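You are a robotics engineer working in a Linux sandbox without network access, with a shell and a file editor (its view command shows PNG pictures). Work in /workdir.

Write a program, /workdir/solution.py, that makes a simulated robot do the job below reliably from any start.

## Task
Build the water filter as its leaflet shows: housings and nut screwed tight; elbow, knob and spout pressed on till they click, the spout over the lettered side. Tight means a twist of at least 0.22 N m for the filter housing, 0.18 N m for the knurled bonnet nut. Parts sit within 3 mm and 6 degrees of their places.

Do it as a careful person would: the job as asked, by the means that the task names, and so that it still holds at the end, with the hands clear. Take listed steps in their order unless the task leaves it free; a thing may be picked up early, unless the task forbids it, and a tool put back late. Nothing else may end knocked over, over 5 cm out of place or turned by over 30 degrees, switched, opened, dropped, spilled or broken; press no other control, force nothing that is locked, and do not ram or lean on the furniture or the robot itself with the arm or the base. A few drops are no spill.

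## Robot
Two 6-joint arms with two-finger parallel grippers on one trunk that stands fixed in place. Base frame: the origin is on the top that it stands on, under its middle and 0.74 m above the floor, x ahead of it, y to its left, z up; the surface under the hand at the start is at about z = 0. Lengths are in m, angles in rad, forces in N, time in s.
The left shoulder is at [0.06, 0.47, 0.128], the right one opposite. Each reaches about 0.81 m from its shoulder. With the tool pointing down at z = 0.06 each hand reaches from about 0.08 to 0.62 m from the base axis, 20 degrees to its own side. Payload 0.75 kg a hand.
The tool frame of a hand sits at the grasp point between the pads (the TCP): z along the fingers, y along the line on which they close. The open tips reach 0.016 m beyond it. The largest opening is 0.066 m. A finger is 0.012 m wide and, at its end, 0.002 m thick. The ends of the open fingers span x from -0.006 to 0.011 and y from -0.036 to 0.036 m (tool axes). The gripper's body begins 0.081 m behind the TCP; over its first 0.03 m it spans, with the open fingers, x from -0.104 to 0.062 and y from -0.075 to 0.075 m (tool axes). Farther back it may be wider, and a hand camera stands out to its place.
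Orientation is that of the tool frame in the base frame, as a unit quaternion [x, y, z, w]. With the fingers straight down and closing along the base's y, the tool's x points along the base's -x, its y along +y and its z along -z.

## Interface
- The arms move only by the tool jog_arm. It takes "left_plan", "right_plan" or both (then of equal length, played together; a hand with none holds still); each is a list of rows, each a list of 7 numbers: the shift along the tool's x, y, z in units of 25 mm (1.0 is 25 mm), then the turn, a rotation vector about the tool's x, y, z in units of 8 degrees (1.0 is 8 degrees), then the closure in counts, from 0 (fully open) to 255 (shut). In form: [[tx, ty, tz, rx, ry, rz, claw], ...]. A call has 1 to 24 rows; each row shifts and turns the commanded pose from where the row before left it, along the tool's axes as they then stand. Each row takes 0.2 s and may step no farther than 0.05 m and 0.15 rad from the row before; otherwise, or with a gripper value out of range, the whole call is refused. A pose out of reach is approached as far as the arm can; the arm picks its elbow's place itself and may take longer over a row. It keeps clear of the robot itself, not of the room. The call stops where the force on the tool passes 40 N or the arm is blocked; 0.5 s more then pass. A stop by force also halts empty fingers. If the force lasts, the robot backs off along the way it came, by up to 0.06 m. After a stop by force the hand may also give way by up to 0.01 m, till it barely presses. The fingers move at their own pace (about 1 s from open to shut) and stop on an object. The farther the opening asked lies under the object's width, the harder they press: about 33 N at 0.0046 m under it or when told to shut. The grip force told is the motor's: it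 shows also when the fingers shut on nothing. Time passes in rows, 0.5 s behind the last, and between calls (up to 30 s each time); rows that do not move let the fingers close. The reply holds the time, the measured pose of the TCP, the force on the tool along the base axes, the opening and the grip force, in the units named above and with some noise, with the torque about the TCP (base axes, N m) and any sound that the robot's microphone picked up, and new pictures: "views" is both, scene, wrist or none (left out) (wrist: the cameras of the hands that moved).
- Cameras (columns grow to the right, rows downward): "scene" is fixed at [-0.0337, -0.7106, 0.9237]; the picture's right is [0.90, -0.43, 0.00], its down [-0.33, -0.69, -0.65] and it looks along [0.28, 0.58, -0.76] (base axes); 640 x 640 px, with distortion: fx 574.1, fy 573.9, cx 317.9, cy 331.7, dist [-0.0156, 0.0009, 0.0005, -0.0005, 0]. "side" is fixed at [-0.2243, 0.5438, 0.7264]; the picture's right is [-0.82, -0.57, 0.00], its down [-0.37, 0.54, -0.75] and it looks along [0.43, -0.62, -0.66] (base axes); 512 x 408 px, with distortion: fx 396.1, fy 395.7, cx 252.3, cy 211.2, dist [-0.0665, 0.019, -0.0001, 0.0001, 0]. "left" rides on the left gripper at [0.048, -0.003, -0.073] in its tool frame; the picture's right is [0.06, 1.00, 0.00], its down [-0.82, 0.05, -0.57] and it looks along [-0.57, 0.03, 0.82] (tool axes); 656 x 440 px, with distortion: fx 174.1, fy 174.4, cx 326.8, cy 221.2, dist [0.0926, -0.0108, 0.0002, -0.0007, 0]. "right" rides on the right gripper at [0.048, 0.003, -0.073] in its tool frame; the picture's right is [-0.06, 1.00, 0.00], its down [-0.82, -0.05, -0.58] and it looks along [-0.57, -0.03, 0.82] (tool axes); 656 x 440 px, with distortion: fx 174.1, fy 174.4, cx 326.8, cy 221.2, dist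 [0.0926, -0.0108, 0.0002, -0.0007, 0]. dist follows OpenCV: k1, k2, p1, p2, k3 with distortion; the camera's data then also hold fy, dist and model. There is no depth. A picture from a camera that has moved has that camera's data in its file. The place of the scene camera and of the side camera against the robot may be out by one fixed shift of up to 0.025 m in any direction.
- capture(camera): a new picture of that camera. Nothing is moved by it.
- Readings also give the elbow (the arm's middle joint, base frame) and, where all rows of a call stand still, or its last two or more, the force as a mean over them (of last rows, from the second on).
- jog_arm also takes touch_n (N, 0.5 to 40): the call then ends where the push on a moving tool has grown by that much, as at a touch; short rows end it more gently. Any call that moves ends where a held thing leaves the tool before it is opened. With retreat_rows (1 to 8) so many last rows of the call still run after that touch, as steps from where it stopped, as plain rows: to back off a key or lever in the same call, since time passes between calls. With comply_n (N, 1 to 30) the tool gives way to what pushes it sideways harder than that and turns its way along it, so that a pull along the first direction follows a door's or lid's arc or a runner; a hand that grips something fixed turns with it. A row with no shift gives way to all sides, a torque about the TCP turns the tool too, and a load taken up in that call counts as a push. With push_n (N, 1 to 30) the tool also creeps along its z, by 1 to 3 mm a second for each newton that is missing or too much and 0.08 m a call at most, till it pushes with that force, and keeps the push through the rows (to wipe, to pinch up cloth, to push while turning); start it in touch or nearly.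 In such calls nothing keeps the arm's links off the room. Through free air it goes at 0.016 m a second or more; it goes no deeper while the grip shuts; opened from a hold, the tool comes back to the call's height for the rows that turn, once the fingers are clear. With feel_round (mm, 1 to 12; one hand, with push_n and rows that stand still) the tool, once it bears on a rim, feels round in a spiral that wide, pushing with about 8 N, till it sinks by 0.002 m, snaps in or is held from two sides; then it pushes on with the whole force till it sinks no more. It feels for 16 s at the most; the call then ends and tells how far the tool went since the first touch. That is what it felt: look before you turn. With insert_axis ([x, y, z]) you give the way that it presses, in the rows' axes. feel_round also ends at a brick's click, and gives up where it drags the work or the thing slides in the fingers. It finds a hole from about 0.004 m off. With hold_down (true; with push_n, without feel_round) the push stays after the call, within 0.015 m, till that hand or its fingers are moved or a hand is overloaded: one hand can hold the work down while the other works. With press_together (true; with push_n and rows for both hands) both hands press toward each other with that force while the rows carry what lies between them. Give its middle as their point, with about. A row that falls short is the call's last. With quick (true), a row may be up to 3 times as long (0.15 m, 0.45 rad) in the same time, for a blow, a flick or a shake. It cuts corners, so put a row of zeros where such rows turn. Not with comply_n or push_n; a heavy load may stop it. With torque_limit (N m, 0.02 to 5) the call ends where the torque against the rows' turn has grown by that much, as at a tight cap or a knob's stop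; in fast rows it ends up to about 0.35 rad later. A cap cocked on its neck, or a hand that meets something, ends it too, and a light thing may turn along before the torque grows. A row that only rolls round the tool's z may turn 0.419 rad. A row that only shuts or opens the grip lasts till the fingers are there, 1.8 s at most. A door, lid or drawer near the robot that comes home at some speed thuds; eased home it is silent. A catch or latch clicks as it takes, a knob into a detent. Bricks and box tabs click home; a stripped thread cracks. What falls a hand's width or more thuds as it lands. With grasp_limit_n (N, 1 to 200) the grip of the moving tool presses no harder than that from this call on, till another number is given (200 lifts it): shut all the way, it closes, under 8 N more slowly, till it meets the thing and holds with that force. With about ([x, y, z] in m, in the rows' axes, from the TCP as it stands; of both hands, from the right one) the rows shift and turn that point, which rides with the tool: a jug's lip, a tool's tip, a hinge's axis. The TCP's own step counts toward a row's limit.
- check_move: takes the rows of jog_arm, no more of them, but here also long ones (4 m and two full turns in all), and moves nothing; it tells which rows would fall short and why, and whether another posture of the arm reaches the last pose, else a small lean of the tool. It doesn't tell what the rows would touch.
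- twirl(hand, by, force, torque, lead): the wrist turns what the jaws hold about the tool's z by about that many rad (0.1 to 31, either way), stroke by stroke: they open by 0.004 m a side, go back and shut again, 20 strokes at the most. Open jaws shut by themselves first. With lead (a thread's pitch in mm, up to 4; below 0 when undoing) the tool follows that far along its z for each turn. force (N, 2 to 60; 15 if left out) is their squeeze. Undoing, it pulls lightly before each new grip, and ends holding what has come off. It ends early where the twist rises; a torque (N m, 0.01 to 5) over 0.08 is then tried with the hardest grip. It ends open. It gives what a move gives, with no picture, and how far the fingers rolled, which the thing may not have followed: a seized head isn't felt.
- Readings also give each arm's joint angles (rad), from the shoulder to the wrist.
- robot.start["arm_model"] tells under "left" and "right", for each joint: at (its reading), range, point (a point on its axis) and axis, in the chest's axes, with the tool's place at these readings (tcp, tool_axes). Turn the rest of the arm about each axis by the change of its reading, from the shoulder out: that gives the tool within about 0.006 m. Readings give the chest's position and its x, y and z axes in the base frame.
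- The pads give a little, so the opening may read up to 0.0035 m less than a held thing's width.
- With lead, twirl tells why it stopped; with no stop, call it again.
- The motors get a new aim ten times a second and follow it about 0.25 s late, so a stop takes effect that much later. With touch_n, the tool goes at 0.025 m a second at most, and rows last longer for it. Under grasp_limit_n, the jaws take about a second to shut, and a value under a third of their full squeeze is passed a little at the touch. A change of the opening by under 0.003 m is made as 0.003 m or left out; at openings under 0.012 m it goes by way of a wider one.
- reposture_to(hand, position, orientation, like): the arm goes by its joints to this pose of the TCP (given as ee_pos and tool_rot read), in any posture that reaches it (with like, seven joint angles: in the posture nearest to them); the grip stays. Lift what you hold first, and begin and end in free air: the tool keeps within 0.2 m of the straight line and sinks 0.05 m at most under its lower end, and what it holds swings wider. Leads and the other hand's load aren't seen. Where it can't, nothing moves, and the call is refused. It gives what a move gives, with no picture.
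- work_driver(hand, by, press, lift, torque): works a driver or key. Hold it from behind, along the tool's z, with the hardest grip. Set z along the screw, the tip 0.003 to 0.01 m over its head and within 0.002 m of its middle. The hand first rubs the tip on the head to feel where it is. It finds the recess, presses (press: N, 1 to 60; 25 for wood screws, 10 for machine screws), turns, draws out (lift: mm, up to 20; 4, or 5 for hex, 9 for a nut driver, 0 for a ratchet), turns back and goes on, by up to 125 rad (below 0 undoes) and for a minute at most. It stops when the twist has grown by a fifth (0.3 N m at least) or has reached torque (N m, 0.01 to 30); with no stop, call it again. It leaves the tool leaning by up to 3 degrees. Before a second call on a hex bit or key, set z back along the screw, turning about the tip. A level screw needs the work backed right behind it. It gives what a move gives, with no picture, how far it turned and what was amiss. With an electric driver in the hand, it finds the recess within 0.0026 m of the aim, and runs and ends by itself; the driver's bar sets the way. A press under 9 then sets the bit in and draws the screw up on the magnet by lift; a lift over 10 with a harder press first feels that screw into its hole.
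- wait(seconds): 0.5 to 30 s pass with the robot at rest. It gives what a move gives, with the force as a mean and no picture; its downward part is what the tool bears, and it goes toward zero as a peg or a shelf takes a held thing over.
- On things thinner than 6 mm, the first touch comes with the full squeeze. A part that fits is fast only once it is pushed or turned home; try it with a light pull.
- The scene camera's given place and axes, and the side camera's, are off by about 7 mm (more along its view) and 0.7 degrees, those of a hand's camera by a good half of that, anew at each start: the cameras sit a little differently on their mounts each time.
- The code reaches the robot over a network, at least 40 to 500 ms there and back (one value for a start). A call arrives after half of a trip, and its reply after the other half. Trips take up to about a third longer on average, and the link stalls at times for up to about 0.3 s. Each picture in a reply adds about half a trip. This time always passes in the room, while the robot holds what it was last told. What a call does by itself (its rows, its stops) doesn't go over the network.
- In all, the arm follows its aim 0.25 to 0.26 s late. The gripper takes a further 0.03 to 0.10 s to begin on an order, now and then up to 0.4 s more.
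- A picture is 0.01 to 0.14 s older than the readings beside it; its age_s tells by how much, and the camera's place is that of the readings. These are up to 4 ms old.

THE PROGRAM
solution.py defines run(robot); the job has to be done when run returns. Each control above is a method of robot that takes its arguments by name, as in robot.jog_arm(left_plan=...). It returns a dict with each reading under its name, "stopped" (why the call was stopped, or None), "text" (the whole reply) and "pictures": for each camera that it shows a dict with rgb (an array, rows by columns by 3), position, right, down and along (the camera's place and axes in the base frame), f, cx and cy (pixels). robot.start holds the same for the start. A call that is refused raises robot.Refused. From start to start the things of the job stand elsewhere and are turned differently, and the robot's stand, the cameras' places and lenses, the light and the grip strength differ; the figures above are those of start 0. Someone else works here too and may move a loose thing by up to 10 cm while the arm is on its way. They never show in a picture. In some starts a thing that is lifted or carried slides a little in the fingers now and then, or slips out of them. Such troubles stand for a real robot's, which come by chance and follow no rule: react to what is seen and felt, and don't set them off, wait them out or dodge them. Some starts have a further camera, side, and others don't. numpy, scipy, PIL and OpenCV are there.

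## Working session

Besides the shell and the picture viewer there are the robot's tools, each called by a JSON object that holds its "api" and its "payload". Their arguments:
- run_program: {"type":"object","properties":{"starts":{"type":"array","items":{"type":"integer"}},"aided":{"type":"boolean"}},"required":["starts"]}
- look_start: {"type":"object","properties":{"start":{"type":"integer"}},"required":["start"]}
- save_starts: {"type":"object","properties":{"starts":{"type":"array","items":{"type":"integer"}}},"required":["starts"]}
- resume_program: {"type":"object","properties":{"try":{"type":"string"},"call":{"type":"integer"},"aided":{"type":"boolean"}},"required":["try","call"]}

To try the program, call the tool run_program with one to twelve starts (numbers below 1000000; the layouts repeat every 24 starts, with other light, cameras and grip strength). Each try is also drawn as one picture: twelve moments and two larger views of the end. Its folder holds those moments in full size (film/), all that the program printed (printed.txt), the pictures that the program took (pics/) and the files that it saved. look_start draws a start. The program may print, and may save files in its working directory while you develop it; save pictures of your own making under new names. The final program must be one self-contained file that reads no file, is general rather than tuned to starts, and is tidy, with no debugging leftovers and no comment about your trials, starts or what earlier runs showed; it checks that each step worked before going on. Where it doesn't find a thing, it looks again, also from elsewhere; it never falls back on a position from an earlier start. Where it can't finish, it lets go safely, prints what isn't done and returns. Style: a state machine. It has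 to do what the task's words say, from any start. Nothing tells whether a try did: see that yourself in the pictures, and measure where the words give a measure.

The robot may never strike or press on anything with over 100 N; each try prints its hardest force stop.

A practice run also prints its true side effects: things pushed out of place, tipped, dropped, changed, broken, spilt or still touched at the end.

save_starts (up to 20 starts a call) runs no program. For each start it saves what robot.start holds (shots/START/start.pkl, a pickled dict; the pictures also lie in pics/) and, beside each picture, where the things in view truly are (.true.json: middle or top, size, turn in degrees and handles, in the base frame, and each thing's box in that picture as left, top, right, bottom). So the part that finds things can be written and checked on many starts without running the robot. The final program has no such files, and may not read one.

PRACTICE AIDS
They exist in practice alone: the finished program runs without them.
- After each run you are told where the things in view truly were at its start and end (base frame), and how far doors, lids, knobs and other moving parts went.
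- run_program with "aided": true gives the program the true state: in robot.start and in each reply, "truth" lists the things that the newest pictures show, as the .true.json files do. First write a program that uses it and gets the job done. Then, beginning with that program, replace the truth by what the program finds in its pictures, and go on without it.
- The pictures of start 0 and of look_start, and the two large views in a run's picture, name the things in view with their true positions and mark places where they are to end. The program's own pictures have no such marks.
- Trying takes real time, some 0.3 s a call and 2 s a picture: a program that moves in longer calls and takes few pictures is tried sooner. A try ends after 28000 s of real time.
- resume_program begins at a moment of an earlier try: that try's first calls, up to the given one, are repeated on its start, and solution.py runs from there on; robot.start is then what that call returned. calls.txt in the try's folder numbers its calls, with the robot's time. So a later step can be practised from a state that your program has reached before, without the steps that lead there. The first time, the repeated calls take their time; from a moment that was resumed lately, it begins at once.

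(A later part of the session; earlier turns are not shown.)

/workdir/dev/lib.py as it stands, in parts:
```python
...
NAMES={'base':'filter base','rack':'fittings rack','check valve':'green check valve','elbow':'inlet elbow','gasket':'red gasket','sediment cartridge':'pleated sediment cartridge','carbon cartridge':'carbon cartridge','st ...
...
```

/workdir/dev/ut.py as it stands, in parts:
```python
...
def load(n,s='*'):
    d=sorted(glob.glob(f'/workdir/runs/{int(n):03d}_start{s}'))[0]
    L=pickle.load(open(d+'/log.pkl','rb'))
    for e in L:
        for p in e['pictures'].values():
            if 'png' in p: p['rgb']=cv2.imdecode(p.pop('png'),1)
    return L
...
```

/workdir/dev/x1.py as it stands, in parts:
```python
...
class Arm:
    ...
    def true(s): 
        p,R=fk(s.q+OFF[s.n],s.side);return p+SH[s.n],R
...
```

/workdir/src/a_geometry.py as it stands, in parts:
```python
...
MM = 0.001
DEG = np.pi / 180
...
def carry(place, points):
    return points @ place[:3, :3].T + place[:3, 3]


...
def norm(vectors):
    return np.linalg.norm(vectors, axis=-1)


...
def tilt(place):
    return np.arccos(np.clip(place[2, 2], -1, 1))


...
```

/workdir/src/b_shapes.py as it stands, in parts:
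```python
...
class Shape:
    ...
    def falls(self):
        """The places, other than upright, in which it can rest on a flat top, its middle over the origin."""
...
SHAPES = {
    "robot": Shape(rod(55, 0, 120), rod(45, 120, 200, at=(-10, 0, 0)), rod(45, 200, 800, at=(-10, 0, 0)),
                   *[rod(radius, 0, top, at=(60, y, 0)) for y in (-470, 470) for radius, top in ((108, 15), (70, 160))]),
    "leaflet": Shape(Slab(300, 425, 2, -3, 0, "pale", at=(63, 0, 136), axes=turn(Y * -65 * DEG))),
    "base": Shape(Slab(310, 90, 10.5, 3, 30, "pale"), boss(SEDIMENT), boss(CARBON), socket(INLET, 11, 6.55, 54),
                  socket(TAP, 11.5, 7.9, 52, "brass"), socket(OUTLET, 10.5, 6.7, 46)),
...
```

```bash
cd /workdir && cat src/e_calibration.py src/g_search.py; cat dev/hooks.py build.py dev/res.py
```

```text
# ------------------------------------------------------------- calibration


class Sighting:
    """Where one view has the base or its own fingers, in the camera's axes, and how surely."""

    def __init__(self, view, shape, place, slack):
        reaches = (20, 20, 16, 12) * (shape is not OPEN_FINGERS) + (9, 7, 5, 4, 3, 2, 2)
        place, information = fit([view], shape, place, slack, frame=place, reaches=reaches)
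        values, vectors = np.linalg.eigh((information + information.T) / 2)
        self.view, self.shape, self.sureness = view, shape, (vectors * np.sqrt(abs(values))).T
        self.seen = inverse(view.camera()) @ place
        in_sight = match(view, shape, place, np.zeros((1, 3)))[1, 0]
        self.score = likeness([view], shape, place)[0] * min(in_sight / (100 if shape is SHAPES["base"] else 1), 1)

    def misfit(self, base):
        place = self.view.tool() if self.shape is OPEN_FINGERS else base
        return self.sureness @ to_twist(inverse(self.view.camera() @ self.seen) @ place)


def best_sighting(view, shape, guesses, shifts, slack):
    """The likeliest sighting near the guessed places, as a list that is empty if none convinces."""
    tries = [Sighting(view, shape, place, slack) for _, place in slide([view], shape, guesses, shifts, blur=2.0)[:3]]
    best = max(tries, key=lambda sighting: sighting.score)
    return [best] if best.score > 0.33 else []


def sight_base(view, base, doubt):
    """Looks for the base near its expected place; a doubt of 2 suits an arm not yet calibrated."""
    steps = range(-doubt, doubt + 1)
    guesses = [raised(base, up * 0.011) @ spun(about * 4 * DEG) for up in steps for about in steps]
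    return best_sighting(view, SHAPES["base"], guesses, grid(0.005 + 0.02 * doubt, 5 * MM), (30, 30, 20, 4, 4, 8))


def spot_base(views):
    """The rough place of the base, from the views over the middle of the table."""
    views = sorted(views, key=lambda view: abs(view.tool()[1, 3]))[:6]
    shifts, found = grid(0.15, 12 * MM), []
    for angle in np.arange(0, 360, 7.5) * DEG:
        place = pose([0.2, 0, 0]) @ spun(angle)
        edges, length, colour, area = sum(match(view, SHAPES["base"], place, shifts, blur=5.0) for view in views)
        scores = edges / (length + 5) * colour ** 2 / (area + 1)
        found.append((scores.max(), pose(shifts[scores.argmax()]) @ place))
    return max(found, key=lambda item: item[0])[1]


def sight_fingers(views):
    """The open fingers stand out in the median of a camera's pictures."""
    view = copy.copy(views[0])
    view.rgb, view.free = np.median([v.rgb for v in views], axis=0), np.ones_like(view.free)
    tool = view.tool()
    return best_sighting(view, OPEN_FINGERS, [tool @ pose(Z * z * MM) for z in range(-15, 16, 5)],
                         grid(10 * MM, MM, tool[:3, 0], tool[:3, 1]), (5, 5, 8, 1, 1, 1))


def adjust(arms, sightings, base):
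    """Sets the arms' errors so that all sightings agree; gives the place of the base."""

    def placed(values):
        for arm, errors in zip(arms, values[3:].reshape(len(arms), -1)):
            arm.errors = errors * ERROR_SPREAD
        return pose([values[0], values[1], 0]) @ spun(values[2])

    def misfits(values):
        place = placed(values)
        each = [sighting.misfit(place) for sighting in sightings]
        return np.concatenate([values[:3] - start[:3], values[3:]] + [e / (1 + e @ e / 16) ** 0.35 for e in each])

    start = np.concatenate([base[:2, 3], [heading(base)]] + [arm.errors / ERROR_SPREAD for arm in arms])
    return placed(least_squares(misfits, start, x_scale="jac", max_nfev=20, ftol=1e-4).x)


def balance_colours(arm, views, base):
    """Sets the camera's gains so that the white plate of the base shows no tint."""
    plate = SHAPES["base"].solids[0]
    colours = []
    for view in views:
        pixels = view.pixels(carry(inverse(view.camera()) @ base @ plate.place, plate.skin[:1]))
        colours += list(sample(view.rgb, pixels)[sample(view.free, pixels) > 0.99])
    white = np.median(unit(np.float32(colours)), axis=0)
    arm.balance = white.mean() / white
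    View.colour_map.cache_clear()


def calibrate(arms, views):
    """Finds the errors of both arms from their views, in rounds that search ever closer."""
    fingers = [s for arm in arms for s in sight_fingers([view for view in views if view.arm is arm])]
    adjust(arms, fingers, pose())
    for view in views:
        view.free = view.beside_fingers()
    base, best = spot_base(views), {}
    note("rough", to_twist(base), len(fingers))  #D
    for doubt in (2, 1, 0):
        for view in views:
            if view not in best or doubt == 0:
                best.update({view: sighting for sighting in sight_base(view, base, doubt)})
        if doubt == 2:
            best = {s.view: s for arm in arms
                    for s in sorted((s for s in best.values() if s.view.arm is arm), key=lambda s: -s.score)[:4]}
        base = adjust(arms, fingers + list(best.values()), base)
        note("chi", np.round([norm(s.misfit(base)) for s in fingers + list(best.values())], 1))  #D
        best = {view: sighting for view, sighting in best.items() if norm(sighting.misfit(base)) < 7}
    for arm in arms:
        if sum(view.arm is arm for view in best) < 4:
            raise Trouble("the base is not seen clearly enough")
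        balance_colours(arm, [view for view in best if view.arm is arm], base)
    return adjust(arms, fingers + list(best.values()), base)
# ------------------------------------------------------------------ search

TABLE = np.mgrid[-100:520:4, -620:500:4, 0:1].T[0] * MM


def ground(points, others):
    """The points, set down on the table or on the plate of the base or rack."""
    points = points * [1, 1, 0]
    for thing in others:
        if thing.kind in ("base", "rack"):
            plate = thing.shape.solids[0]
            over = (abs(carry(inverse(thing.place), points))[..., :2] < plate.half[:2]).all(-1)
            points[over, 2] = plate.place[2, 3] + plate.half[2]
    return points


def nearness(view, points):
    return np.minimum(0.3 / norm(points - view.camera()[:3, 3]), 1.2) ** 4


def visibility(view, point, others):
    """How well the view shows the surroundings of a point."""
    camera, points = view.camera(), point + np.vstack([grid(0.01, 0.01), grid(0.03, 0.03) + Z * 0.03])
    free = sample(view.free, view.pixels(carry(inverse(camera), points[None])))[0]
    return free.any() and np.mean(free * unhidden(points, pose(), camera[:3, 3], others)) ** 2 * nearness(view, point)


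def best_views(views, point, others):
    ranks = {view: visibility(view, point, others) for view in views}
    return [view for view in sorted(views, key=ranks.get, reverse=True)[:4] if ranks[view] > 0.03]


def unexplained(view, others):
    """The pixels that show none of the known things, or only the flat top of one."""
    mask = view.free.copy()
    for thing in others:
        for solid in thing.shape.solids:
            points = carry(inverse(view.camera()) @ thing.place @ solid.place, solid.hull)
            points = points[points[:, 2] > 0.01]
            if len(points):
                cv2.polylines(mask, [view.polygon(points)], True, 0, 7)
                if thing.kind == "leaflet" or not isinstance(solid, Slab):
                    cv2.fillConvexPoly(mask, view.polygon(points), 0)
    return mask


def spots(views, shape, heights, others):
    """Places over which the views agree on something unknown of the shape's colour, the likeliest first."""
    floor = ground(TABLE, others)
    total, weight = np.log(0.02) * 0.2, 0.2
    for view in views:
        mask = unexplained(view, others)
        cue = cv2.GaussianBlur(ramp(cv2.magnitude(*cv2.split(view.edge_map(1.0))[:2]), 0.3, 0.9) * mask, (0, 0), 3)
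        if shape.colours - {"steel"}:
            cue = (cue + 0.25) * np.max([view.colour_map(colour) for colour in shape.colours], axis=0)
        for height in heights:
            pixels = view.pixels(carry(inverse(view.camera()), floor + Z * height).astype(np.float32))
            clear = sample(mask, pixels) * nearness(view, floor) / len(heights)
            total += clear * np.log(sample(cv2.GaussianBlur(cue, (0, 0), 2), pixels) + 0.02)
            weight += clear
    size = np.ptp(shape.hull, axis=0)[:2].min()
    odds = cv2.GaussianBlur(np.exp(total / weight), (0, 0), size / 0.016)
    while odds.max() > 0.035:
        spot = floor.reshape(-1, 3)[odds.argmax()]
        odds[norm((floor - spot)[..., :2]) < size / 2 + 0.012] = 0
        yield spot


def find_leaflet(views, others):
    """The leaflet stands at the far side of the table and faces the robot."""
    shape, found = SHAPES["leaflet"], []
    for y in (-0.4, -0.2, 0, 0.2, 0.4):
        near = best_views(views, np.array([0.4, y, 0.02]), others)
        guesses = [pose([0.4, y, 0]) @ spun(angle * DEG) for angle in range(-15, 16, 3)]
        if near:
            _, place = slide(near, shape, guesses, grid(0.11, 8 * MM), others, 2.0)[0]
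            place, _ = fit(near, shape, place, (10, 10, 0.1, 0.1, 0.1, 3), others, reaches=(8, 6, 4, 3, 2))
            found.append((likeness(views, shape, place, others=others)[0], place))
    return max(found, key=lambda item: item[0])


def polish(views, shape, place, others, span):
    """Tips the shape by up to span degrees and spins it, to where it matches best."""
    for step in (span, span / 2, span / 4):
        foot = carry(place, Z * shape.peg)
        tipped = [about(foot, turn(vector * DEG)) @ place for vector in grid(step, step / 3) if norm(vector) < 1.1 * step]
        _, place = slide(views, shape, tipped, grid(4 * MM, 2 * MM), others, 2.0)[0]
        spins = [place @ spun(angle * DEG) for angle in np.linspace(-6, 6, 25) * step ** 2 / span]
        _, place = slide(views, shape, spins, grid(4 * MM, 2 * MM), others, 2.0)[0]
    return place


def examine(views, shape, spot, rests, others):
    """The best match of the shape near the spot, in one of the given rests, as (likeness, place)."""
    views, found = best_views(views, spot + Z * 0.01, others), []
    for rest in rests * bool(views):
        hull = carry(rest, shape.hull)
        span = norm(hull[hull[:, 2] < 0.035, :2]).max()
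        count = 1 if shape.round and abs(rest[2, 2]) > 0.99 else int(np.clip(span / (2 * MM), 24, 60))
        places = [pose(spot) @ spun(2 * np.pi * k / count) @ rest for k in range(count)]
        found += slide(views, shape, places, grid(span + 8 * MM, max(2 * MM, span / 16)), others, 2.0)[:2]
    fits = [fit(views, shape, place, (5, 5, 1, 0.1, 0.1, 8), others, reaches=(5, 3, 2, 2))[0]
            for _, place in sorted(found, key=lambda item: -item[0])[:3]]
    fits = [place for place in fits if not any(other.distance(carry(place, shape.middle[None])) < 0 for other in others)]
    return (slide(views, shape, fits, np.zeros((1, 3)), others) + [(0, None)])[0]


def find_upright(views, kind, others):
    """Looks for a thing that stands: a peg in a hole of the rack, a gasket on its rest."""
    shape, best = SHAPES[kind], (0, None)
    rest = pose(Z * (0.012 if kind == "gasket" else -shape.peg))
    heights = rest[2, 3] + np.linspace(shape.peg, min(shape.hull[:, 2].max(), 0.1), 5)[1::2]
    for count, spot in enumerate(spots(views, shape, heights, others)):
        if spot[2] > 0 or not shape.peg:
            best = max(best, examine(views, shape, spot, [rest], others), key=lambda item: item[0])
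        if best[0] > 0.6 - 0.04 * count:
            break
    return best
# ======== development hooks
import pickle,time,traceback,base64,zlib
np.set_printoptions(suppress=True,linewidth=200,precision=3)
LOG=[];SNAPS=[];CHECK={};NF=None;T0=time.time();N0=0
NAMES={'base':'filter base','rack':'fittings rack','check valve':'green check valve','elbow':'inlet elbow','gasket':'red gasket','sediment cartridge':'pleated sediment cartridge','carbon cartridge':'carbon cartridge','stopper':'cartridge stopper','housing':'filter housing','valve core':'brass valve core','bonnet nut':'knurled bonnet nut','knob':'blue tap knob','collar':'spout collar','spout':'gooseneck spout'}
def note(*a): print('[%d]'%(len(LOG)-1+N0),*a,file=NF,flush=True)
def log(tag,r):
    d={k:v for k,v in r.items() if k!='pictures'};d['pictures']={c:dict(p) for c,p in r.get('pictures',{}).items()}
    for p in d['pictures'].values(): p['png']=cv2.imencode('.png',p.pop('rgb'))[1]
    d['tag']=tag;LOG.append(d)
    extra=[l for l in r['text'].splitlines() if not l.startswith(('t:','left_','right_','chest','left joints','right joints'))] if tag!='start' else []
    if extra: note('SAID',' | '.join(extra)[:300])
class Proxy:
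    def __init__(s,robot): s.robot=robot;s.start=robot.start;s.Refused=robot.Refused;log('start',s.start)
    def __getattr__(s,n):
        def f(**k):
            r=getattr(s.robot,n)(**k);log(n,r);LOG[-1]['args']=k;return r
        return f
def truths(kind,last=False):
    out=[]
    for e in LOG[::-1]:
        for t in e.get('truth') or []:
            if t['name']==NAMES[kind] and all(norm(np.subtract(t['centre'],o['centre']))>.02 for o in out): out.append(t)
        if last and e['pictures']: break
    return out
def tplace(kind,t):
    off={'elbow':[7.5,0,0],'spout':[0,20.5,0]}.get(kind,[0,0,0])
    return pose([*t['centre'][:2],t['foot_top_z'][0]])@spun(t['yaw']*DEG)@pose(np.array(off)*MM)
def truth_place(job,kind): return tplace(kind,truths(kind)[0])
def truth_survey(job):
    used={};d=job.base.place@inverse(truth_place(job,'base'));d=pose((job.base.place-truth_place(job,'base'))[:3,3])
    for p in job.loose:
        k=used[p.kind]=used.get(p.kind,-1)+1;p.place=d@tplace(p.kind,truths(p.kind)[k]);p.place[2,3]={'gasket':.012,'elbow':.011,'stopper':.013,'spout':.008}.get(p.kind,0)
    s=[p.place for p in job.loose if p.kind=='stopper'];job.rack.place=s[0].copy();job.rack.place[:3,3]=(s[0]+s[1])[:3,3]/2*[1,1,0];job.rack.place=job.rack.place@pose(-X*.01)
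def snap(job,view,tag):
    SNAPS.append(dict(i=len(LOG)-1,arm=view.arm.name,errors=view.arm.errors.copy(),tag=tag,part=job.room.things.index(job.part),things=[(t.kind,t.place) for t in job.room.things]))
    b=truths('base');p=truths(job.part.kind,True)
    if b and p and job.part.place is not None:
        t=min(p,key=lambda t:norm(t['centre']-job.part.middle()));B=tplace('base',b[0])
        note('  TRUE',tag,np.round(carry(inverse(B),np.array(t['centre']))/MM,1),t['foot_top_z'],'yaw',t['yaw']-b[0]['yaw'],'tilt',t['tilt'],'| mine',np.round(carry(inverse(job.base.place),job.part.middle())/MM,1),'| base',b[0]['centre'][:2],b[0]['yaw'])
def freeze(job):
    T=job.room.things
    def enc(v):
        if isinstance(v,Thing): return ('T',T.index(v))
        if isinstance(v,Arm): return ('A',job.arms.index(v))
        if isinstance(v,Step): return ('S',STEPS.index(v))
        if isinstance(v,View): return ('V',None)
        if isinstance(v,Shape): return ('W',v.solids[0].skin[:2])
        if isinstance(v,list): return ('L',[enc(x) for x in v if not isinstance(x,View)])
        if isinstance(v,dict): return ('D',[(enc(a),enc(b)) for a,b in v.items()])
        return ('V',copy.deepcopy(v))
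    return dict(job={k:enc(v) for k,v in vars(job).items() if k not in('room','robot')},floor=job.room.floor,places=[t.place for t in T],arms=[{k:enc(v) for k,v in vars(a).items() if k not in('robot','heard')} for a in job.arms])
def thaw(job,c):
    T=job.room.things
    def dec(e):
        k,v=e
        return Shape(Wires(*v)) if k=='W' else T[v] if k=='T' else job.arms[v] if k=='A' else STEPS[v] if k=='S' else [dec(x) for x in v] if k=='L' else {dec(a):dec(b) for a,b in v} if k=='D' else v
    for k,v in c['job'].items(): setattr(job,k,dec(v))
    for t,p in zip(T,c['places']): t.place=p
    for a,d in zip(job.arms,c['arms']): vars(a).update({k:dec(v) for k,v in d.items()})
    job.room.floor=c['floor'];return getattr(job,c['state'])
class Halt(BaseException): pass
def halt(job,name): return False
def checkpoint(job,state):
    CHECK[len(LOG)-1+N0]=dict(freeze(job),state=state.__name__);note('==',state.__name__,job.step.kind if job.step else '','t',LOG[-1].get('t'),'real',round(time.time()-T0))
    if halt(job,state.__name__): raise Halt
RESUME=None
def main(job,state): job.run(state)
def run(robot):
    global NF,N0
    NF=open('notes.txt','w');job=Job(Proxy(robot));state=None
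    try:
        if RESUME: N0,c=pickle.loads(zlib.decompress(base64.b64decode(RESUME)));state=thaw(job,c)
        main(job,state)
    except Halt: pass
    except Exception: note(traceback.format_exc());print(traceback.format_exc()[-70:])
    finally: pickle.dump(LOG,open('log.pkl','wb'));pickle.dump(dict(snaps=SNAPS,check=CHECK),open('snaps.pkl','wb'))
"""python build.py [final | dev [extra.py]]: joins src/*.py into solution.py; lines ending in #D are for development only."""
import sys,glob,re
def text(dev):
    t='\n\n'.join(open(f).read().strip('\n')+'\n' for f in sorted(glob.glob('/workdir/src/?_*.py')))
    if not dev: t=''.join(l for l in t.splitlines(True) if not l.rstrip().endswith('#D'))
    return t
if __name__=='__main__':
    dev=sys.argv[1]!='final';t=text(dev)
    if dev: t+='\n\n'+open('/workdir/dev/hooks.py').read()+''.join('\n'+open(f).read() for f in sys.argv[2:])
    open('/workdir/solution.py','w').write(t);compile(t,'solution.py','exec');print(len(t.splitlines()),'lines')
"""python dev/res.py RUN START CALL [state] -> dev/_resume.py"""
import sys,glob,pickle,zlib,base64
d=glob.glob(f'/workdir/runs/{int(sys.argv[1]):03d}_start{sys.argv[2]}')[0];n=int(sys.argv[3]);c=pickle.load(open(d+'/snaps.pkl','rb'))['check'][n]
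if len(sys.argv)>4:c['state']=sys.argv[4]
open('/workdir/dev/_resume.py','w').write('RESUME=%r\n'%base64.b64encode(zlib.compress(pickle.dumps((n,c)))));print(d,c['state'])
```

```bash
cd /workdir && cat dev/lib.py dev/ed.py dev/nt.sh dev/sn.py dev/sv2.py dev/sv5.py dev/lk.py; ls /tmp/sv runs | head -150 | tr '\n' ' '; df -h /workdir /tmp | tail -2; free -m
```

```text
import sys,glob,types,time
from ut import *
for _f in sorted(glob.glob('/workdir/src/?_*.py')): exec(compile(open(_f).read(),_f,'exec'))
def note(*a): print(*a)
def mkarms(e): r=types.SimpleNamespace(start=e);return {n:Arm(r,n) for n in('left','right')}
def mkview(e,arm): arm.read(e);return View(e['pictures'][arm.name],arm)
def overlay(v,things,s=2,crop=None,others=(),mask=True,gamma=1):
    im=(255*(v.rgb/255.)**gamma).astype(np.uint8)
    if mask: im[cv2.morphologyEx(v.free,cv2.MORPH_GRADIENT,np.ones((2,2)))>0]=(255,255,0)
    im=cv2.resize(im,None,fx=s,fy=s,interpolation=cv2.INTER_CUBIC);c=None
    for k,t in enumerate(things):
        px=trace(v,t.shape,t.place,[o for o in others if o is not t])[1]
        if c is None and len(px): c=(px.min(0)+px.max(0))/2
        for u in px[(abs(px)<2000).all(1)]: cv2.circle(im,tuple(np.round((u+.5)*s*16-8).astype(int)),16,[(255,0,0),(0,255,0),(255,0,255),(0,255,255)][k%4],-1,cv2.LINE_AA,4)
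    if crop: im=cv2.getRectSubPix(im,(crop,crop),tuple(map(float,np.clip(c,0,[655,439])*s)))
    return im
def snaps(r,s,rx):
    import re
    d=glob.glob(f'/workdir/runs/{int(r):03d}_start{s}')[0];L=pickle.load(open(d+'/log.pkl','rb'));A=mkarms(L[0])
    if int(r)<22:
        for a,b in zip(A.values(),survey(int(s))[0]):a.balance=b.balance
    for n in pickle.load(open(d+'/snaps.pkl','rb'))['snaps']:
        T=[Thing(*t) for t in n['things']];p=T[n['part']];name=p.kind+' '+n['tag']+' #%d'%n['i']
        if not re.search(rx,name):continue
        a=copy.copy(A[n['arm']]);a.errors=n['errors'];a.balance=n.get('balance',a.balance);e=L[n['i']]
        for q in e['pictures'].values(): q['rgb']=cv2.imdecode(q['png'],1)
        v=mkview(e,a);v.name=name;v.entry=e;yield v,p,[t for t in T if t.place is not None]
def closeups(rx):
    import re
    for d in pickle.load(open('/tmp/closeups.pkl','rb')):
        if not re.search(rx,d['name']): continue
        v=View.__new__(View);vars(v).update(d['view']);a=Arm.__new__(Arm);vars(a).update(d['view']['arm']);v.arm=a
        v.free=v.beside_fingers();v.run=d['run']
        yield v,Thing(d['kind'],d['place'])
def crop(v,t,s,n):
    c=v.pixels(carry(inverse(v.camera()),t.middle()));return cv2.resize(cv2.getRectSubPix(v.rgb,(n,n),tuple(map(float,c.round()+.5))),None,fx=s,fy=s,interpolation=cv2.INTER_CUBIC)
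NAMES={'base':'filter base','rack':'fittings rack','check valve':'green check valve','elbow':'inlet elbow','gasket':'red gasket','sediment cartridge':'pleated sediment cartridge','carbon cartridge':'carbon cartridge','stopper':'cartridge stopper','housing':'filter housing','valve core':'brass valve core','bonnet nut':'knurled bonnet nut','knob':'blue tap knob','collar':'spout collar','spout':'gooseneck spout'}
def survey(s,cal=True):
    import json,os
    S,P=pickle.load(open(f'/tmp/sv/{s}.pkl','rb'));A=mkarms(S);V=[];base=None
    if cal:
        base,E=pickle.load(open(f'/tmp/sv/{s}.cal','rb'))
        for a,e in zip(A.values(),E):a.errors=e
    for n,q,p in P: A[n].joints=q;A[n].gap=.066;p['rgb']=cv2.imdecode(p['png'],1);V.append(View(p,A[n]))
    if cal:
        for a in A.values(): balance_colours(a,[v for v in V if v.arm is a],base)
    T=[]
    for f in glob.glob(f'/workdir/shots/{s%24}/pics/*.true.json'):
        for t in json.load(open(f))['things']:
            if all(o['centre']!=t['centre'] for o in T):T.append(t)
    return list(A.values()),V,base,T
def starts(): return sorted(int(f[8:-4]) for f in glob.glob('/tmp/sv/*.pkl'))
def sub(f,a,b):
    import glob
    f=glob.glob('/workdir/src/%s_*.py'%f)[0] if len(f)==1 else f
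    t=open(f).read();assert t.count(a)==1,(f,a,t.count(a));open(f,'w').write(t.replace(a,b))
def cut(f,a,z,b):
    """replaces from a up to (not including) z"""
    import glob
    f=glob.glob('/workdir/src/%s_*.py'%f)[0] if len(f)==1 else f
    t=open(f).read();assert t.count(a)==1,(f,a,t.count(a));i=t.index(a);j=t.index(z,i+len(a)) if z else len(t);open(f,'w').write(t[:i]+b+t[j:])
#!/bin/bash
# nt.sh RUN START FROM TO [regex] [width]
awk -F'[][]' -v a=$3 -v b=$4 '$2>=a && $2<=b' /workdir/runs/$(printf %03d $1)_start$2/notes.txt | grep -E "${5:-.}" | sed -E 's/\[ +/[/g; s/ +/ /g' | cut -c1-${6:-100}
"""python sn.py RUN START 'regex of kind+tag' [scale crop cols]"""
from lib import *
import re
d=glob.glob(f'/workdir/runs/{int(sys.argv[1]):03d}_start{sys.argv[2]}')[0];L=load(sys.argv[1],sys.argv[2]);A=mkarms(L[0]);ims=[]
s,crop,cols=(list(map(int,sys.argv[4:]))+[2,256,6][len(sys.argv)-4:])
for n in pickle.load(open(d+'/snaps.pkl','rb'))['snaps']:
    T=[Thing(*t) for t in n['things']];p=T[n['part']];name=p.kind+' '+n['tag']
    if not re.search(sys.argv[3],name+' #%d'%n['i']):continue
    a=A[n['arm']];a.errors=n['errors'];v=mkview(L[n['i']],a)
    ims.append(lab(overlay(v,[t for t in(p,T[2]) if t.place is not None],s,crop,[t for t in T if t.place is not None],mask=False,gamma=.8),name[-18:]+' %d'%n['i']))
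sheet(ims,min(cols,len(ims)))
"""scores of true and false matches"""
from lib import *
import lib,multiprocessing as mp
ORDER=['gasket','gasket','rack','housing','housing','carbon cartridge','sediment cartridge','knob','check valve','valve core','stopper','stopper','elbow','spout','bonnet nut','collar']
def one(s):
    A,V,base,T=survey(s);others=[Thing('robot',pose()),Thing('base',base)];t0=time.time();lf=find_leaflet(V,others);others.append(Thing('leaflet',lf[1]));r=[];ex=lib.__dict__.setdefault('ex0',lib.examine)
    d=base[:3,3]-[t for t in T if t['name']=='filter base'][0]['centre']
    for k in ORDER:
        S=SHAPES[k];F=[];lib.examine=lambda *a:(F.append(ex(*a)),F[-1])[1];sc,pl=find_upright(V,k,others);tr=[t['centre'] for t in T if t['name']==NAMES[k if k!='rack' else 'stopper']] or [[9,9,9]]
        e=[min(norm((carry(f[1],S.middle)-t-d)[:2]) for t in tr)/MM if f[0] else 999 for f in F];ok=[i for i in range(len(F)) if e[i]<(45 if k in('rack','spout') else 15)]
        i=int(np.argmax([f[0] for f in F]));r.append((i if i in ok else -1,sc,max([F[j][0] for j in range(len(F)) if j not in ok]+[0]),e[i]))
        if i in ok: others.append(Thing(k,pl))
    pickle.dump([(t.kind,t.place) for t in others],open(f'/tmp/sv/{s}.things','wb'))
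    return s,np.array(r),time.time()-t0,np.r_[lf[0]*100,lf[1][:2,3]/MM]
R=list(mp.Pool(2).imap(one,list(map(int,sys.argv[1:])) or starts()));N=np.array([r[0] for r in R]);print('time',np.mean([r[2] for r in R]),'leaflet',np.min([r[3] for r in R],0),np.max([r[3] for r in R],0));R=np.array([r[1] for r in R]);f=lambda a:' '.join('%d'%x for x in a)
for i,k in enumerate(ORDER):
    g=R[:,i,0]>=0;print(k[:8].ljust(8),'miss',N[~g],'rank',f(np.sort(R[g,i,0])[-3:]),'| true',f(np.sort(R[g,i,1]*100)[[0,1,2,g.sum()//2]]),'worst',N[g][R[g,i,1].argmin()],'| false',f(np.sort(R[:,i,2]*100)[-3:]),'| err',f(np.sort(R[g,i,3])[-3:]))
from lib import *
import lib,multiprocessing as mp
def one(s):
    A,V,base,T=survey(s);Th=[Thing(*t) for t in pickle.load(open(f'/tmp/sv/{s}.things','rb'))];K={t.kind:t for t in Th};r='%d '%s
    tb=[t for t in T if t['name']=='filter base'][0];d=base[:3,3]-tb['centre']
    a,b=K['carbon cartridge'],K['sediment cartridge'];O=[t for t in Th if t not in(a,b)];l=lambda x,y:likeness(best_views(V,y.place[:3,3],O),x.shape,y.place,others=O)[0]
    r+='swap %.2f '%(l(a,a)+l(b,b)-l(a,b)-l(b,a))
    for k in('spout','elbow'):
        if k not in K:continue
        t=K[k];O=[o for o in Th if o is not t];tr=[x for x in T if x['name']==NAMES[k]][0];vs=best_views(V,t.place[:3,3]+Z*.04,O);t0=time.time()
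        P=[t.place]
        if k=='spout': P.append(fit(vs,t.shape,polish(vs,t.shape,t.place,O,30),(3,3,1,4,4,6),O)[0])
        for p in P: r+='| %.2f y%d t%d/%d e%d '%(likeness(vs,t.shape,p,others=O)[0],wrap(heading(p)-tr['yaw']*DEG)/DEG,tilt(p)/DEG,tr['tilt'],norm((carry(p,t.shape.middle)-tr['centre']-d)[:2])/MM)
    return r
for r in mp.Pool(2).imap(one,starts()):print(r)
from lib import *
import collections
R=collections.defaultdict(list)
for s in(6,11,12,13,16):
    for v,p,T in snaps(21,s,'after|free'):
        O=[t for t in T if t is not p and t.kind!='leaflet'];tag=v.name.split()[-2];st=[x for x in STEPS if x.kind==p.kind][0];b=[t for t in T if t.kind=='base'][0]
        loc=inverse(b.place)@p.place;loc[2,3]=st.seat*MM;seat=b.place@loc
        _,q=slide([v],p.shape,[raised(seat,h*MM) for h in np.arange(0,st.entry-st.seat+3,1.5)],grid(MM,MM),O)[0]
        q=fit([v],p.shape,seat,(.7,.7,10,1,1,10),O,start=q)[0];tw=to_twist(inverse(seat)@q)
        t=[t for t in v.entry['truth'] if t['name']==NAMES[p.kind]]
        if not t:continue
        t=min(t,key=lambda t:norm(t['centre']-p.middle()));tz=(t['centre'][2]-p.shape.middle[2])/MM-st.seat
        R[p.kind+' '+tag].append((likeness([v],p.shape,q,others=O)[0]*100,tw[2]/MM,tw[2]/MM-tz,norm(tw[:2])/MM,norm(tw[3:5])/DEG))
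for k,d in R.items(): d=np.array(d);print(k[-14:].ljust(14),' | '.join('%s %.1f..%.1f'%x for x in zip('score z zerr xy tilt'.split(),d.min(0),d.max(0))))
/tmp/sv: 1.cal 1.pkl 1.things 10.cal 10.pkl 10.things 11.cal 11.pkl 11.things 12.cal 12.pkl 12.things 13.cal 13.pkl 13.things 14.cal 14.pkl 14.things 15.cal 15.pkl 15.things 16.cal 16.pkl 16.things 17.cal 17.pkl 17.things 18.cal 18.pkl 18.things 19.cal 19.pkl 19.things 2.cal 2.pkl 2.things 20.cal 20.pkl 20.things 22.cal 22.pkl 22.things 23.cal 23.pkl 23.things 3.cal 3.pkl 3.things 4.cal 4.pkl 4.things 5.cal 5.pkl 5.things 6.cal 6.pkl 6.things 7.cal 7.pkl 7.things 8.cal 8.pkl 8.things 9.cal 9.pkl 9.things  runs: 003_start1 004_start0 005_start0 005_start24 005_start48 005_start72 006_start0 007_start0 008_start0 009_start2 009_start3 010_start2 010_start3 011_start2 012_start2 012_start3 012_start4 013_start2 014_start2 014_start5 015_start5 016_start5 017_start0 018_start5 019_start5 020_start5 021_start10 021_start11 021_start12 021_start13 021_start14 021_start16 021_start17 021_start18 021_start6 021_start7 021_start8 021_start9 022_start1 022_start15 022_start19 022_start20 022_start22 022_start23 /dev/vda        252G  4.0G   78G   5% /
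/dev/vda        252G  4.0G   78G   5% /
               total        used        free      shared  buff/cache   available
Mem:            3984         357        2980          13         875        3626
Swap:              0           0           0
```

View /workdir/start0/pics/000_scene.png

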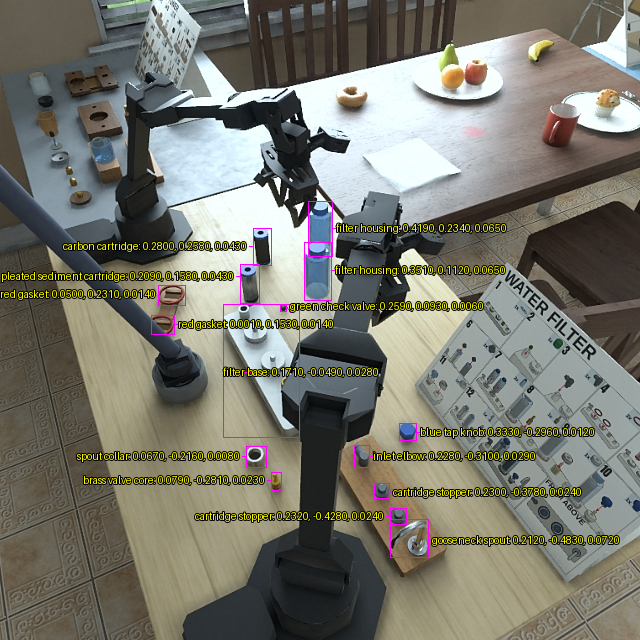

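```bash
cd /workdir && cat dev/_y.py; grep -h "SAID" runs/022_start*/notes.txt | sed -E 's/^\[[0-9]+\] //' | cut -c1-330 | sort | uniq -c | sort -rn | head -8; for s in 6 11 12 13 16; do echo == $s; grep -E "thud|left the|Trouble|SLID" runs/021_start$s/notes.txt | cut -c1-160 | head -5; grep -E "part moved" runs/021_start$s/notes.txt | awk -F'[][]' '{split($4,a," "); if (a[1]^2+a[2]^2>49) print}' | cut -c1-100; done; ls runs/021_start12
```

```text
def main(job,state):
    self=job
    for arm in self.arms:
        self.use(arm)
        for x, y, yaw, lean in LOOKOUTS:
            self.travel(arm, pose([x, y * arm.side - 0.02, 0.2], pointing(-yaw * DEG * arm.side, lean * DEG)))
            arm.look()
    for p,yaw,lean in (([.1,-.2,.03],0,0),([.06,-.33,.03],90,-20),([.06,-.33,.03],-90,0),([.06,-.33,.03],0,0),([.06,-.40,.03],0,0),([.03,-.02,.1],0,0),([.7,0,.03],0,0),([.2,-.2,-.02],0,0)):
        goal=pose(p,pointing(yaw*DEG,lean*DEG));aims=[raised(goal,.15),raised(goal,.04),goal]
        rows=[(to_twist(inverse(a)@b)/np.repeat([.025,8*DEG],3)).tolist()+[0] for a,b in zip([arm.aim]+aims,aims)]
        t=time.time()
        try: r=arm.robot.robot.check_move(right_plan=rows);note('CHECK',p,yaw,lean,round(time.time()-t,1),{k:v for k,v in r.items() if k!='truth'})
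        except Exception as e: note('CHECK',p,'EXC',e)
    for i,(x,y,yaw) in enumerate(((.3,-.45,90),(.27,-.55,90),(.25,-.33,-90),(.32,-.45,170))):
        self.travel(arm,pose([x,y,.2],pointing(yaw*DEG,15*DEG)),rest=2,look=True)
== 6
== 11
[145] part moved [ 0.3  8.9  0.3 -0.4 -0.5  0. ] [0.728]
[510] part moved [-0.8  7.   0.6 -0.  -0.1 -0. ] [0.436]
[668] part moved [ 8.3  4.5 -0.  -0.   0.   0. ] [0.005]
== 12
[142] part moved [ -4.5 -10.5   0.1  -0.8  -0.8  -0. ] [0.71]
[596] part moved [ -3.6  10.3   0.    4.4  41.1 -96.1] [0.507]
== 13
[47] SAID stopped in row 3 (left hand): the held thing left the tool; the commanded pose is now the measured one
[47] TROUBLE check valve grasp it left the fingers
[165] part moved [ 0.2 -7.  -0.1 -0.6 -0.5  0. ] [0.735]
== 16
[392] SAID heard: thud | stopped in row 7 (left hand): the held thing left the tool; the commanded pose is now the measured one
[392] TROUBLE housing bring it left the fingers
[700] part moved [-6.3 -8.6  0.1 -0.1 -0.  -0. ] [0.016]
calls.txt
film
film.png
log.pkl
notes.txt
pics
printed.txt
snaps.pkl
solution.py
```

```bash
cd /workdir && grep -h CHECK runs/022_start1/notes.txt | cut -c1-420; for s in 6 11 12 13 16; do echo == $s; grep -E "TROUBLE" runs/021_start$s/notes.txt | cut -c1-160 | head -5; done; dev/nt.sh 21 13 40 56 . 170; dev/nt.sh 21 16 386 400 . 170
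```

```text
[38] CHECK [0.1, -0.2, 0.03] 0 0 0.2 {'stopped': None, 'text': 'every row is in reach', 'every row is in reach': '', 'pictures': {}}
[38] CHECK [0.06, -0.33, 0.03] 90 -20 0.2 {'stopped': None, 'text': "right hand would fall short: row 3 (row 3: the arm would meet the robot's body; short by 0.033 m and 0.0 rad; no clear posture reaches the last pose from here; it does with the tool turned by [-0.262, 0.0, 0.0] rad about the base axes)", 'right hand would fall short': "row 3 (row 3: the arm would meet the robot's body; short by 0.033 m and 0.0 rad; 
[38] CHECK [0.06, -0.33, 0.03] -90 0 0.2 {'stopped': None, 'text': 'right hand would fall short: row 1, 2, 3 (row 1: joint 6 at its end (1 is at the shoulder); short by 0.01 m and 0.087 rad; no clear posture reaches the last pose from here; it does with the tool turned by [-0.192, -0.192, 0.0] rad about the base axes)', 'right hand would fall short': 'row 1, 2, 3 (row 1: joint 6 at its end (1 is at the shoulder); sho
[38] CHECK [0.06, -0.33, 0.03] 0 0 0.2 {'stopped': None, 'text': "right hand would fall short: row 2, 3 (row 2: the arm would meet the robot's body; short by 0.038 m and 0.0 rad; no clear posture reaches the last pose from here)", 'right hand would fall short': "row 2, 3 (row 2: the arm would meet the robot's body; short by 0.038 m and 0.0 rad; no clear posture reaches the last pose from here)", 'pictures': {}}
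[38] CHECK [0.06, -0.4, 0.03] 0 0 0.2 {'stopped': None, 'text': "right hand would fall short: row 2, 3 (row 2: the arm would meet the robot's body; short by 0.072 m and 0.0 rad; no clear posture reaches the last pose from here)", 'right hand would fall short': "row 2, 3 (row 2: the arm would meet the robot's body; short by 0.072 m and 0.0 rad; no clear posture reaches the last pose from here)", 'pictures': {}}
[38] CHECK [0.03, -0.02, 0.1] 0 0 0.2 {'stopped': None, 'text': "right hand would fall short: row 2, 3 (row 2: the arm would meet the robot's body; short by 0.017 m and 0.0 rad; no clear posture reaches the last pose from here)", 'right hand would fall short': "row 2, 3 (row 2: the arm would meet the robot's body; short by 0.017 m and 0.0 rad; no clear posture reaches the last pose from here)", 'pictures': {}}
[38] CHECK [0.7, 0, 0.03] 0 0 0.3 {'stopped': None, 'text': 'right hand would fall short: row 1, 2, 3 (row 1: the arm is stretched; short by 0.333 m and 1.501 rad; no clear posture reaches the last pose from here)', 'right hand would fall short': 'row 1, 2, 3 (row 1: the arm is stretched; short by 0.333 m and 1.501 rad; no clear posture reaches the last pose from here)', 'pictures': {}}
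[38] CHECK [0.2, -0.2, -0.02] 0 0 0.2 {'stopped': None, 'text': 'every row is in reach', 'every row is in reach': '', 'pictures': {}}
== 6
== 11
[489] TROUBLE valve core grasp the fingers did not close on it
== 12
[487] TROUBLE valve core grasp the fingers did not close on it
[517] TROUBLE valve core grasp the fingers did not close on it
[547] TROUBLE valve core grasp the fingers did not close on it
== 13
[47] TROUBLE check valve grasp it left the fingers
== 16
[392] TROUBLE housing bring it left the fingers
[41] part moved [1.4 -1.4 0.1 -0. -0. -0. ] [0.526]
[41] TRUE hover [-156.8 -94.6 6. ] [0.0, 0.012] yaw -14.0 tilt 0 | mine [-157. -94.4 6.1] | base [0.159, -0.036] -75.0
[43] creep [0.3 -0.2 -7.7]
[44] creep [0.5 -0.6 -1.2]
[45] part moved [-0.1 0.1 0.1 -0. 0. -0. ] [0.463]
[45] TRUE at [-156.8 -94.6 6. ] [0.0, 0.012] yaw -14.0 tilt 0 | mine [-157.1 -94.3 6.2] | base [0.159, -0.036] -75.0
[45] == grasp check valve t 101.5 real 715
[46] pinch [1.5 -0.1 13.7] gap 0.0092
[46] TRUE shut [-155.2 -96.1 7. ] [0.0, 0.013] yaw -13.0 tilt 7 | mine [-157.1 -94.4 6.2] | base [0.159, -0.036] -75.0
[47] SAID stopped in row 3 (left hand): the held thing left the tool; the commanded pose is now the measured one
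[47] TROUBLE check valve grasp it left the fingers
[48] TRUE trouble [-153.2 -96.6 6. ] [0.0, 0.012] yaw -16.0 tilt 0 | mine [-157.1 -94.4 6.2] | base [0.159, -0.036] -75.0
[52] SAID taken
[52] travel 22 margin -4 ends [19. 58.]
[53] travel 6 margin 35 ends [58. 58.]
[54] travel 5 margin 35 ends [58. 58.]
[55] travel 5 margin 35 ends [58. 58.]
[56] travel 14 margin 35 ends [58. 58.]
[386] creep [-0.1 -0.3 -8.9]
[387] creep [-0.9 0.3 -3.5]
[388] creep [-0.6 -0. 0.3]
[389] part moved [0. -0.4 0.8 2.5 0.3 -0. ] [0.347]
[389] TRUE at [-351.8 188.3 65. ] [0.0, 0.13] yaw -22.0 tilt 0 | mine [-355.6 184.8 62.3] | base [0.202, -0.048] -99.0
[389] == grasp housing t 672.6 real 1497
[390] pinch [2. -0.3 9.6] gap 0.0368
[390] TRUE shut [-351.8 188.3 65. ] [0.0, 0.13] yaw -22.0 tilt 0 | mine [-355.9 184.8 62.3] | base [0.202, -0.048] -99.0
[391] == bring housing t 676.0 real 1501
[391] travel 17 margin -2 ends [29. 29.]
[392] SAID heard: thud | stopped in row 7 (left hand): the held thing left the tool; the commanded pose is now the measured one
[392] TROUBLE housing bring it left the fingers
[393] TRUE trouble [-352.6 187.1 65. ] [0.0, 0.13] yaw -19.0 tilt 0 | mine [-355.9 184.8 62.3] | base [0.202, -0.048] -99.0
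[397] SAID taken
[397] travel 13 margin 28 ends [58. 51.]
[398] travel 6 margin 32 ends [58. 58.]
[399] travel 5 margin 35 ends [58. 58.]
[400] travel 5 margin 35 ends [58. 58.]
```

```bash
cd /workdir/dev && export OMP_NUM_THREADS=1 OPENBLAS_NUM_THREADS=1 && cat > /tmp/t1.py <<'E'
from lib import *
import json
for s in range(24):
    T=[]
    for f in glob.glob(f'/workdir/shots/{s}/pics/*.true.json'):
        for t in json.load(open(f))['things']:
            if all(o['centre']!=t['centre'] for o in T):T.append(t)
    g=[t for t in T if t['name']=='red gasket']
    if len(g)==2:
        d=np.subtract(g[1]['centre'],g[0]['centre']);print(s,[round(t['yaw']-np.arctan2(d[1],d[0])/DEG)%180 for t in g],round(norm(d)/MM),end=' | ')
print()
for k,S in SHAPES.items():
    if k in NAMES and k not in('base','rack'): print(k,[(round(tilt(p)/DEG),round(carry(p,S.middle)[2]/MM)) for p in S.falls()])
E
PYTHONPATH=. python /tmp/t1.py; cat ut.py | head -30
```

```text
import pickle,cv2,numpy as np,glob
np.set_printoptions(suppress=True,precision=3,linewidth=170)
def load(n,s='*'):
    d=sorted(glob.glob(f'/workdir/runs/{int(n):03d}_start{s}'))[0]
    L=pickle.load(open(d+'/log.pkl','rb'))
    for e in L:
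        for p in e['pictures'].values():
            if 'png' in p: p['rgb']=cv2.imdecode(p.pop('png'),1)
    return L
def sheet(ims,cols,path='/workdir/view/a.png',rgb=True,s=1):
    h=max(i.shape[0] for i in ims);w=max(i.shape[1] for i in ims);rows=-(-len(ims)//cols)
    o=np.zeros((h*rows,w*cols,3),np.uint8)
    for k,i in enumerate(ims):
        if i.ndim==2:i=np.dstack([i]*3)
        o[k//cols*h:k//cols*h+i.shape[0],k%cols*w:k%cols*w+i.shape[1]]=i
    if s!=1:o=cv2.resize(o,None,fx=s,fy=s,interpolation=cv2.INTER_CUBIC if s>1 else cv2.INTER_AREA)
    cv2.imwrite(path,o[:,:,::-1] if rgb else o)
def lab(im,t):
    im=np.ascontiguousarray(im).copy();cv2.putText(im,str(t),(3,16),0,.5,(0,0,0),3);cv2.putText(im,str(t),(3,16),0,.5,(255,255,0),1);return imTraceback (most recent call last):
  File "/tmp/t1.py", line 1, in <module>
    from lib import *
  File "/workdir/dev/lib.py", line 2, in <module>
    from ut import *
  File "/workdir/dev/ut.py", line 1, in <module>
    import pickle,cv2,numpy as np,glob
ModuleNotFoundError: No module named 'cv2'
```

```bash
cd /workdir/dev && export OMP_NUM_THREADS=1 OPENBLAS_NUM_THREADS=1 && echo $PYTHONPATH; cp /tmp/t1.py _t.py; python _t.py
```

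```text
0 [0, 0] 92 | 1 [0, 0] 92 | 2 [0, 0] 92 | 3 [179, 179] 92 | 4 [0, 0] 92 | 5 [0, 0] 92 | 6 [179, 179] 92 | 7 [0, 0] 92 | 8 [1, 1] 92 | 9 [0, 0] 92 | 10 [0, 0] 93 | 11 [0, 0] 91 | 12 [0, 0] 92 | 13 [0, 0] 92 | 14 [0, 0] 92 | 15 [1, 1] 92 | 16 [0, 0] 92 | 17 [0, 0] 91 | 18 [0, 0] 92 | 19 [0, 0] 92 | 20 [0, 0] 92 | 21 [0, 0] 92 | 22 [0, 0] 92 | 23 [0, 0] 92 | 
check valve [(90, 5), (121, 6), (180, 6)]
elbow [(80, 8), (168, 17), (75, 8), (50, 10), (50, 10), (163, 17), (90, 8), (90, 16), (90, 16)]
gasket [(90, 29), (180, 2)]
sediment cartridge [(90, 17), (180, 42)]
carbon cartridge [(90, 17), (180, 42)]
stopper [(122, 11), (52, 11), (90, 12), (180, 11)]
housing [(89, 28), (180, 65)]
valve core [(101, 7), (180, 23)]
bonnet nut [(90, 16), (180, 6)]
knob [(67, 13), (124, 16), (180, 12)]
collar [(100, 16), (180, 8)]
spout [(94, 11), (94, 11)]
```

```bash
cd /workdir && for s in 6 11 12 13 16; do awk '/== grasp/{k=$4" "$5} /pinch/{printf "%s:%.1f ", substr(k,1,5), $NF*1000}' runs/021_start$s/notes.txt; echo; done; for s in 6 13; do awk '/== grasp/{k=$4" "$5} / hold /{printf "%s:%.1f ", substr(k,1,3), $NF*1000}' runs/021_start$s/notes.txt; echo; done; ls dev; cat dev/_x.py 2>/dev/null | head -40
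```

```text
check:10.6 elbow:16.5 gaske:4.3 gaske:4.3 sedim:32.2 carbo:32.3 stopp:12.7 stopp:12.7 housi:37.0 housi:37.0 valve:14.6 bonne:33.3 knob :29.3 colla:33.5 spout:9.8 
check:10.9 elbow:16.6 gaske:4.3 gaske:4.4 sedim:32.2 carbo:32.3 stopp:12.7 stopp:12.7 housi:37.0 housi:36.8 valve:14.6 bonne:32.4 knob :29.4 colla:33.4 spout:9.8 
check:10.6 elbow:16.6 gaske:4.2 gaske:4.2 sedim:33.0 carbo:32.3 stopp:12.8 stopp:12.8 housi:36.8 housi:36.8 colla:32.6 spout:9.9 
check:9.2 check:10.6 elbow:16.5 gaske:4.4 gaske:4.2 sedim:32.3 carbo:32.3 stopp:12.8 stopp:12.8 housi:36.7 housi:37.0 valve:14.5 bonne:32.3 knob :29.5 colla:32.6 spout:9.9 
check:10.8 elbow:16.6 gaske:4.0 gaske:4.0 sedim:32.2 carbo:32.2 stopp:12.6 stopp:12.6 housi:37.0 housi:36.8 housi:37.0 valve:14.6 bonne:33.2 knob :29.4 colla:32.6 spout:10.0 
che:10.6 che:10.6 elb:16.5 elb:16.5 gas:4.3 gas:4.3 gas:4.3 gas:4.3 gas:4.3 gas:4.3 sed:32.2 sed:32.2 car:32.3 car:32.3 sto:12.7 sto:12.7 sto:12.7 sto:12.7 hou:37.0 hou:37.0 hou:37.0 hou:37.0 val:14.6 val:14.6 bon:33.3 bon:33.3 kno:29.3 kno:29.3 col:33.5 col:33.5 spo:9.8 spo:9.8 
che:10.6 che:10.6 elb:16.5 elb:16.5 gas:4.4 gas:4.4 gas:4.4 gas:4.2 gas:4.2 gas:4.2 sed:32.3 sed:32.3 car:32.3 car:32.3 sto:12.8 sto:12.8 sto:12.8 sto:12.8 hou:36.7 hou:36.7 hou:37.0 hou:37.0 val:14.5 val:14.5 bon:32.3 bon:32.3 kno:29.5 kno:29.5 col:32.6 col:32.6 spo:9.9 spo:9.9 
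_resume.py
_t.py
_x.py
_y.py
bias.py
c1.py
c2.py
c3.py
cal5.pkl
cam0.py
ed.py
ef.py
hold.py
hooks.py
j1.py
k1.py
kin.py
lag.py
lag2.py
lag3.py
lib.py
lk.py
m1.py
m2.py
mont.py
nt.sh
poses0.pkl
poses24.pkl
poses48.pkl
poses72.pkl
prof.py
res.py
sn.py
stat.py
sv0.py
sv1.py
sv2.py
sv3.py
sv4.py
sv5.py
t1.py
t2.py
t3.py
t4.py
t5.py
t6.py
t7.py
t8.py
t9.py
ut.py
v1.py
v2.py
v3.py
x0.py
x1.py
yw.py
def relocate(job,p):
    others=[o.middle() for o in job.room.things if o.kind==p.kind and o is not p and o.place is not None]
    seen=[t for e in LOG[::-1] for t in e.get('truth') or [] if t['name']==NAMES[p.kind] and all(norm((t['centre']-o)[:2])>.012 for o in others)]
    return seen[0]
def main(job,state):
    state=job.calibrate;tries={}
    while state:
        checkpoint(job,state)
        try:
            if state.__name__ in('plan','approach','grasp'):
                moved=False
                for p in job.loose+[job.base]:
                    t=relocate(job,p);q=tplace(p.kind,t)
                    if norm((q-p.place)[:2,3])>.012 and t['tilt']<10:
                        note('MOVED',p.kind,np.round((q-p.place)[:3,3]/MM));moved|=p is job.part
                        if p is job.base: job.place_base(q)
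                        else: p.place=q
                if moved and state.__name__!='plan': job.arm.move(raised(job.arm.tool(),.05));state=job.plan
            state=state()
        except Trouble as e:
            if not job.step: raise
            note('TROUBLE',job.step.kind,state.__name__,e);arm=job.arm
            if job.part.place is not None: snap(job,arm.look(),'trouble')
            arm.set_opening(arm.gap+.012);arm.send([],rest=1);job.held=None;job.fitted.pop(job.part,None)
            try:
                arm.move(raised(arm.tool(),.05));arm.set_opening(OPENING);arm.look();job.arms[0].robot.capture(camera='scene')
                for a in job.arms:
                    job.use(a);a.set_opening(OPENING)
                    for x,y,yaw,lean in LOOKOUTS[:6]: job.travel(a,pose([x,y*a.side-.02,.2],pointing(-yaw*DEG*a.side,lean*DEG)),rest=1,look=True)
            except Trouble as e: note('TROUBLE2',e)
            t=relocate(job,job.part);note('LIES',t);k=STEPS.index(job.step);tries[k]=tries.get(k,0)+1
            job.part.place=tplace(job.part.kind,t)
            if t['tilt']<10 and tries[k]<3 and t['foot_top_z'][0]>-.01: state=job.plan
            else:
                note('SKIP',job.step.kind);job.part.place=pose(t['centre']-job.part.shape.middle);job.loose.remove(job.part);st=job.todo.pop(0)
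                if st.kind not in('check valve','gasket','stopper','collar'):
                    for s in [s for s in job.todo if s.station==st.station]: job.todo.remove(s)
                state=job.choose
```

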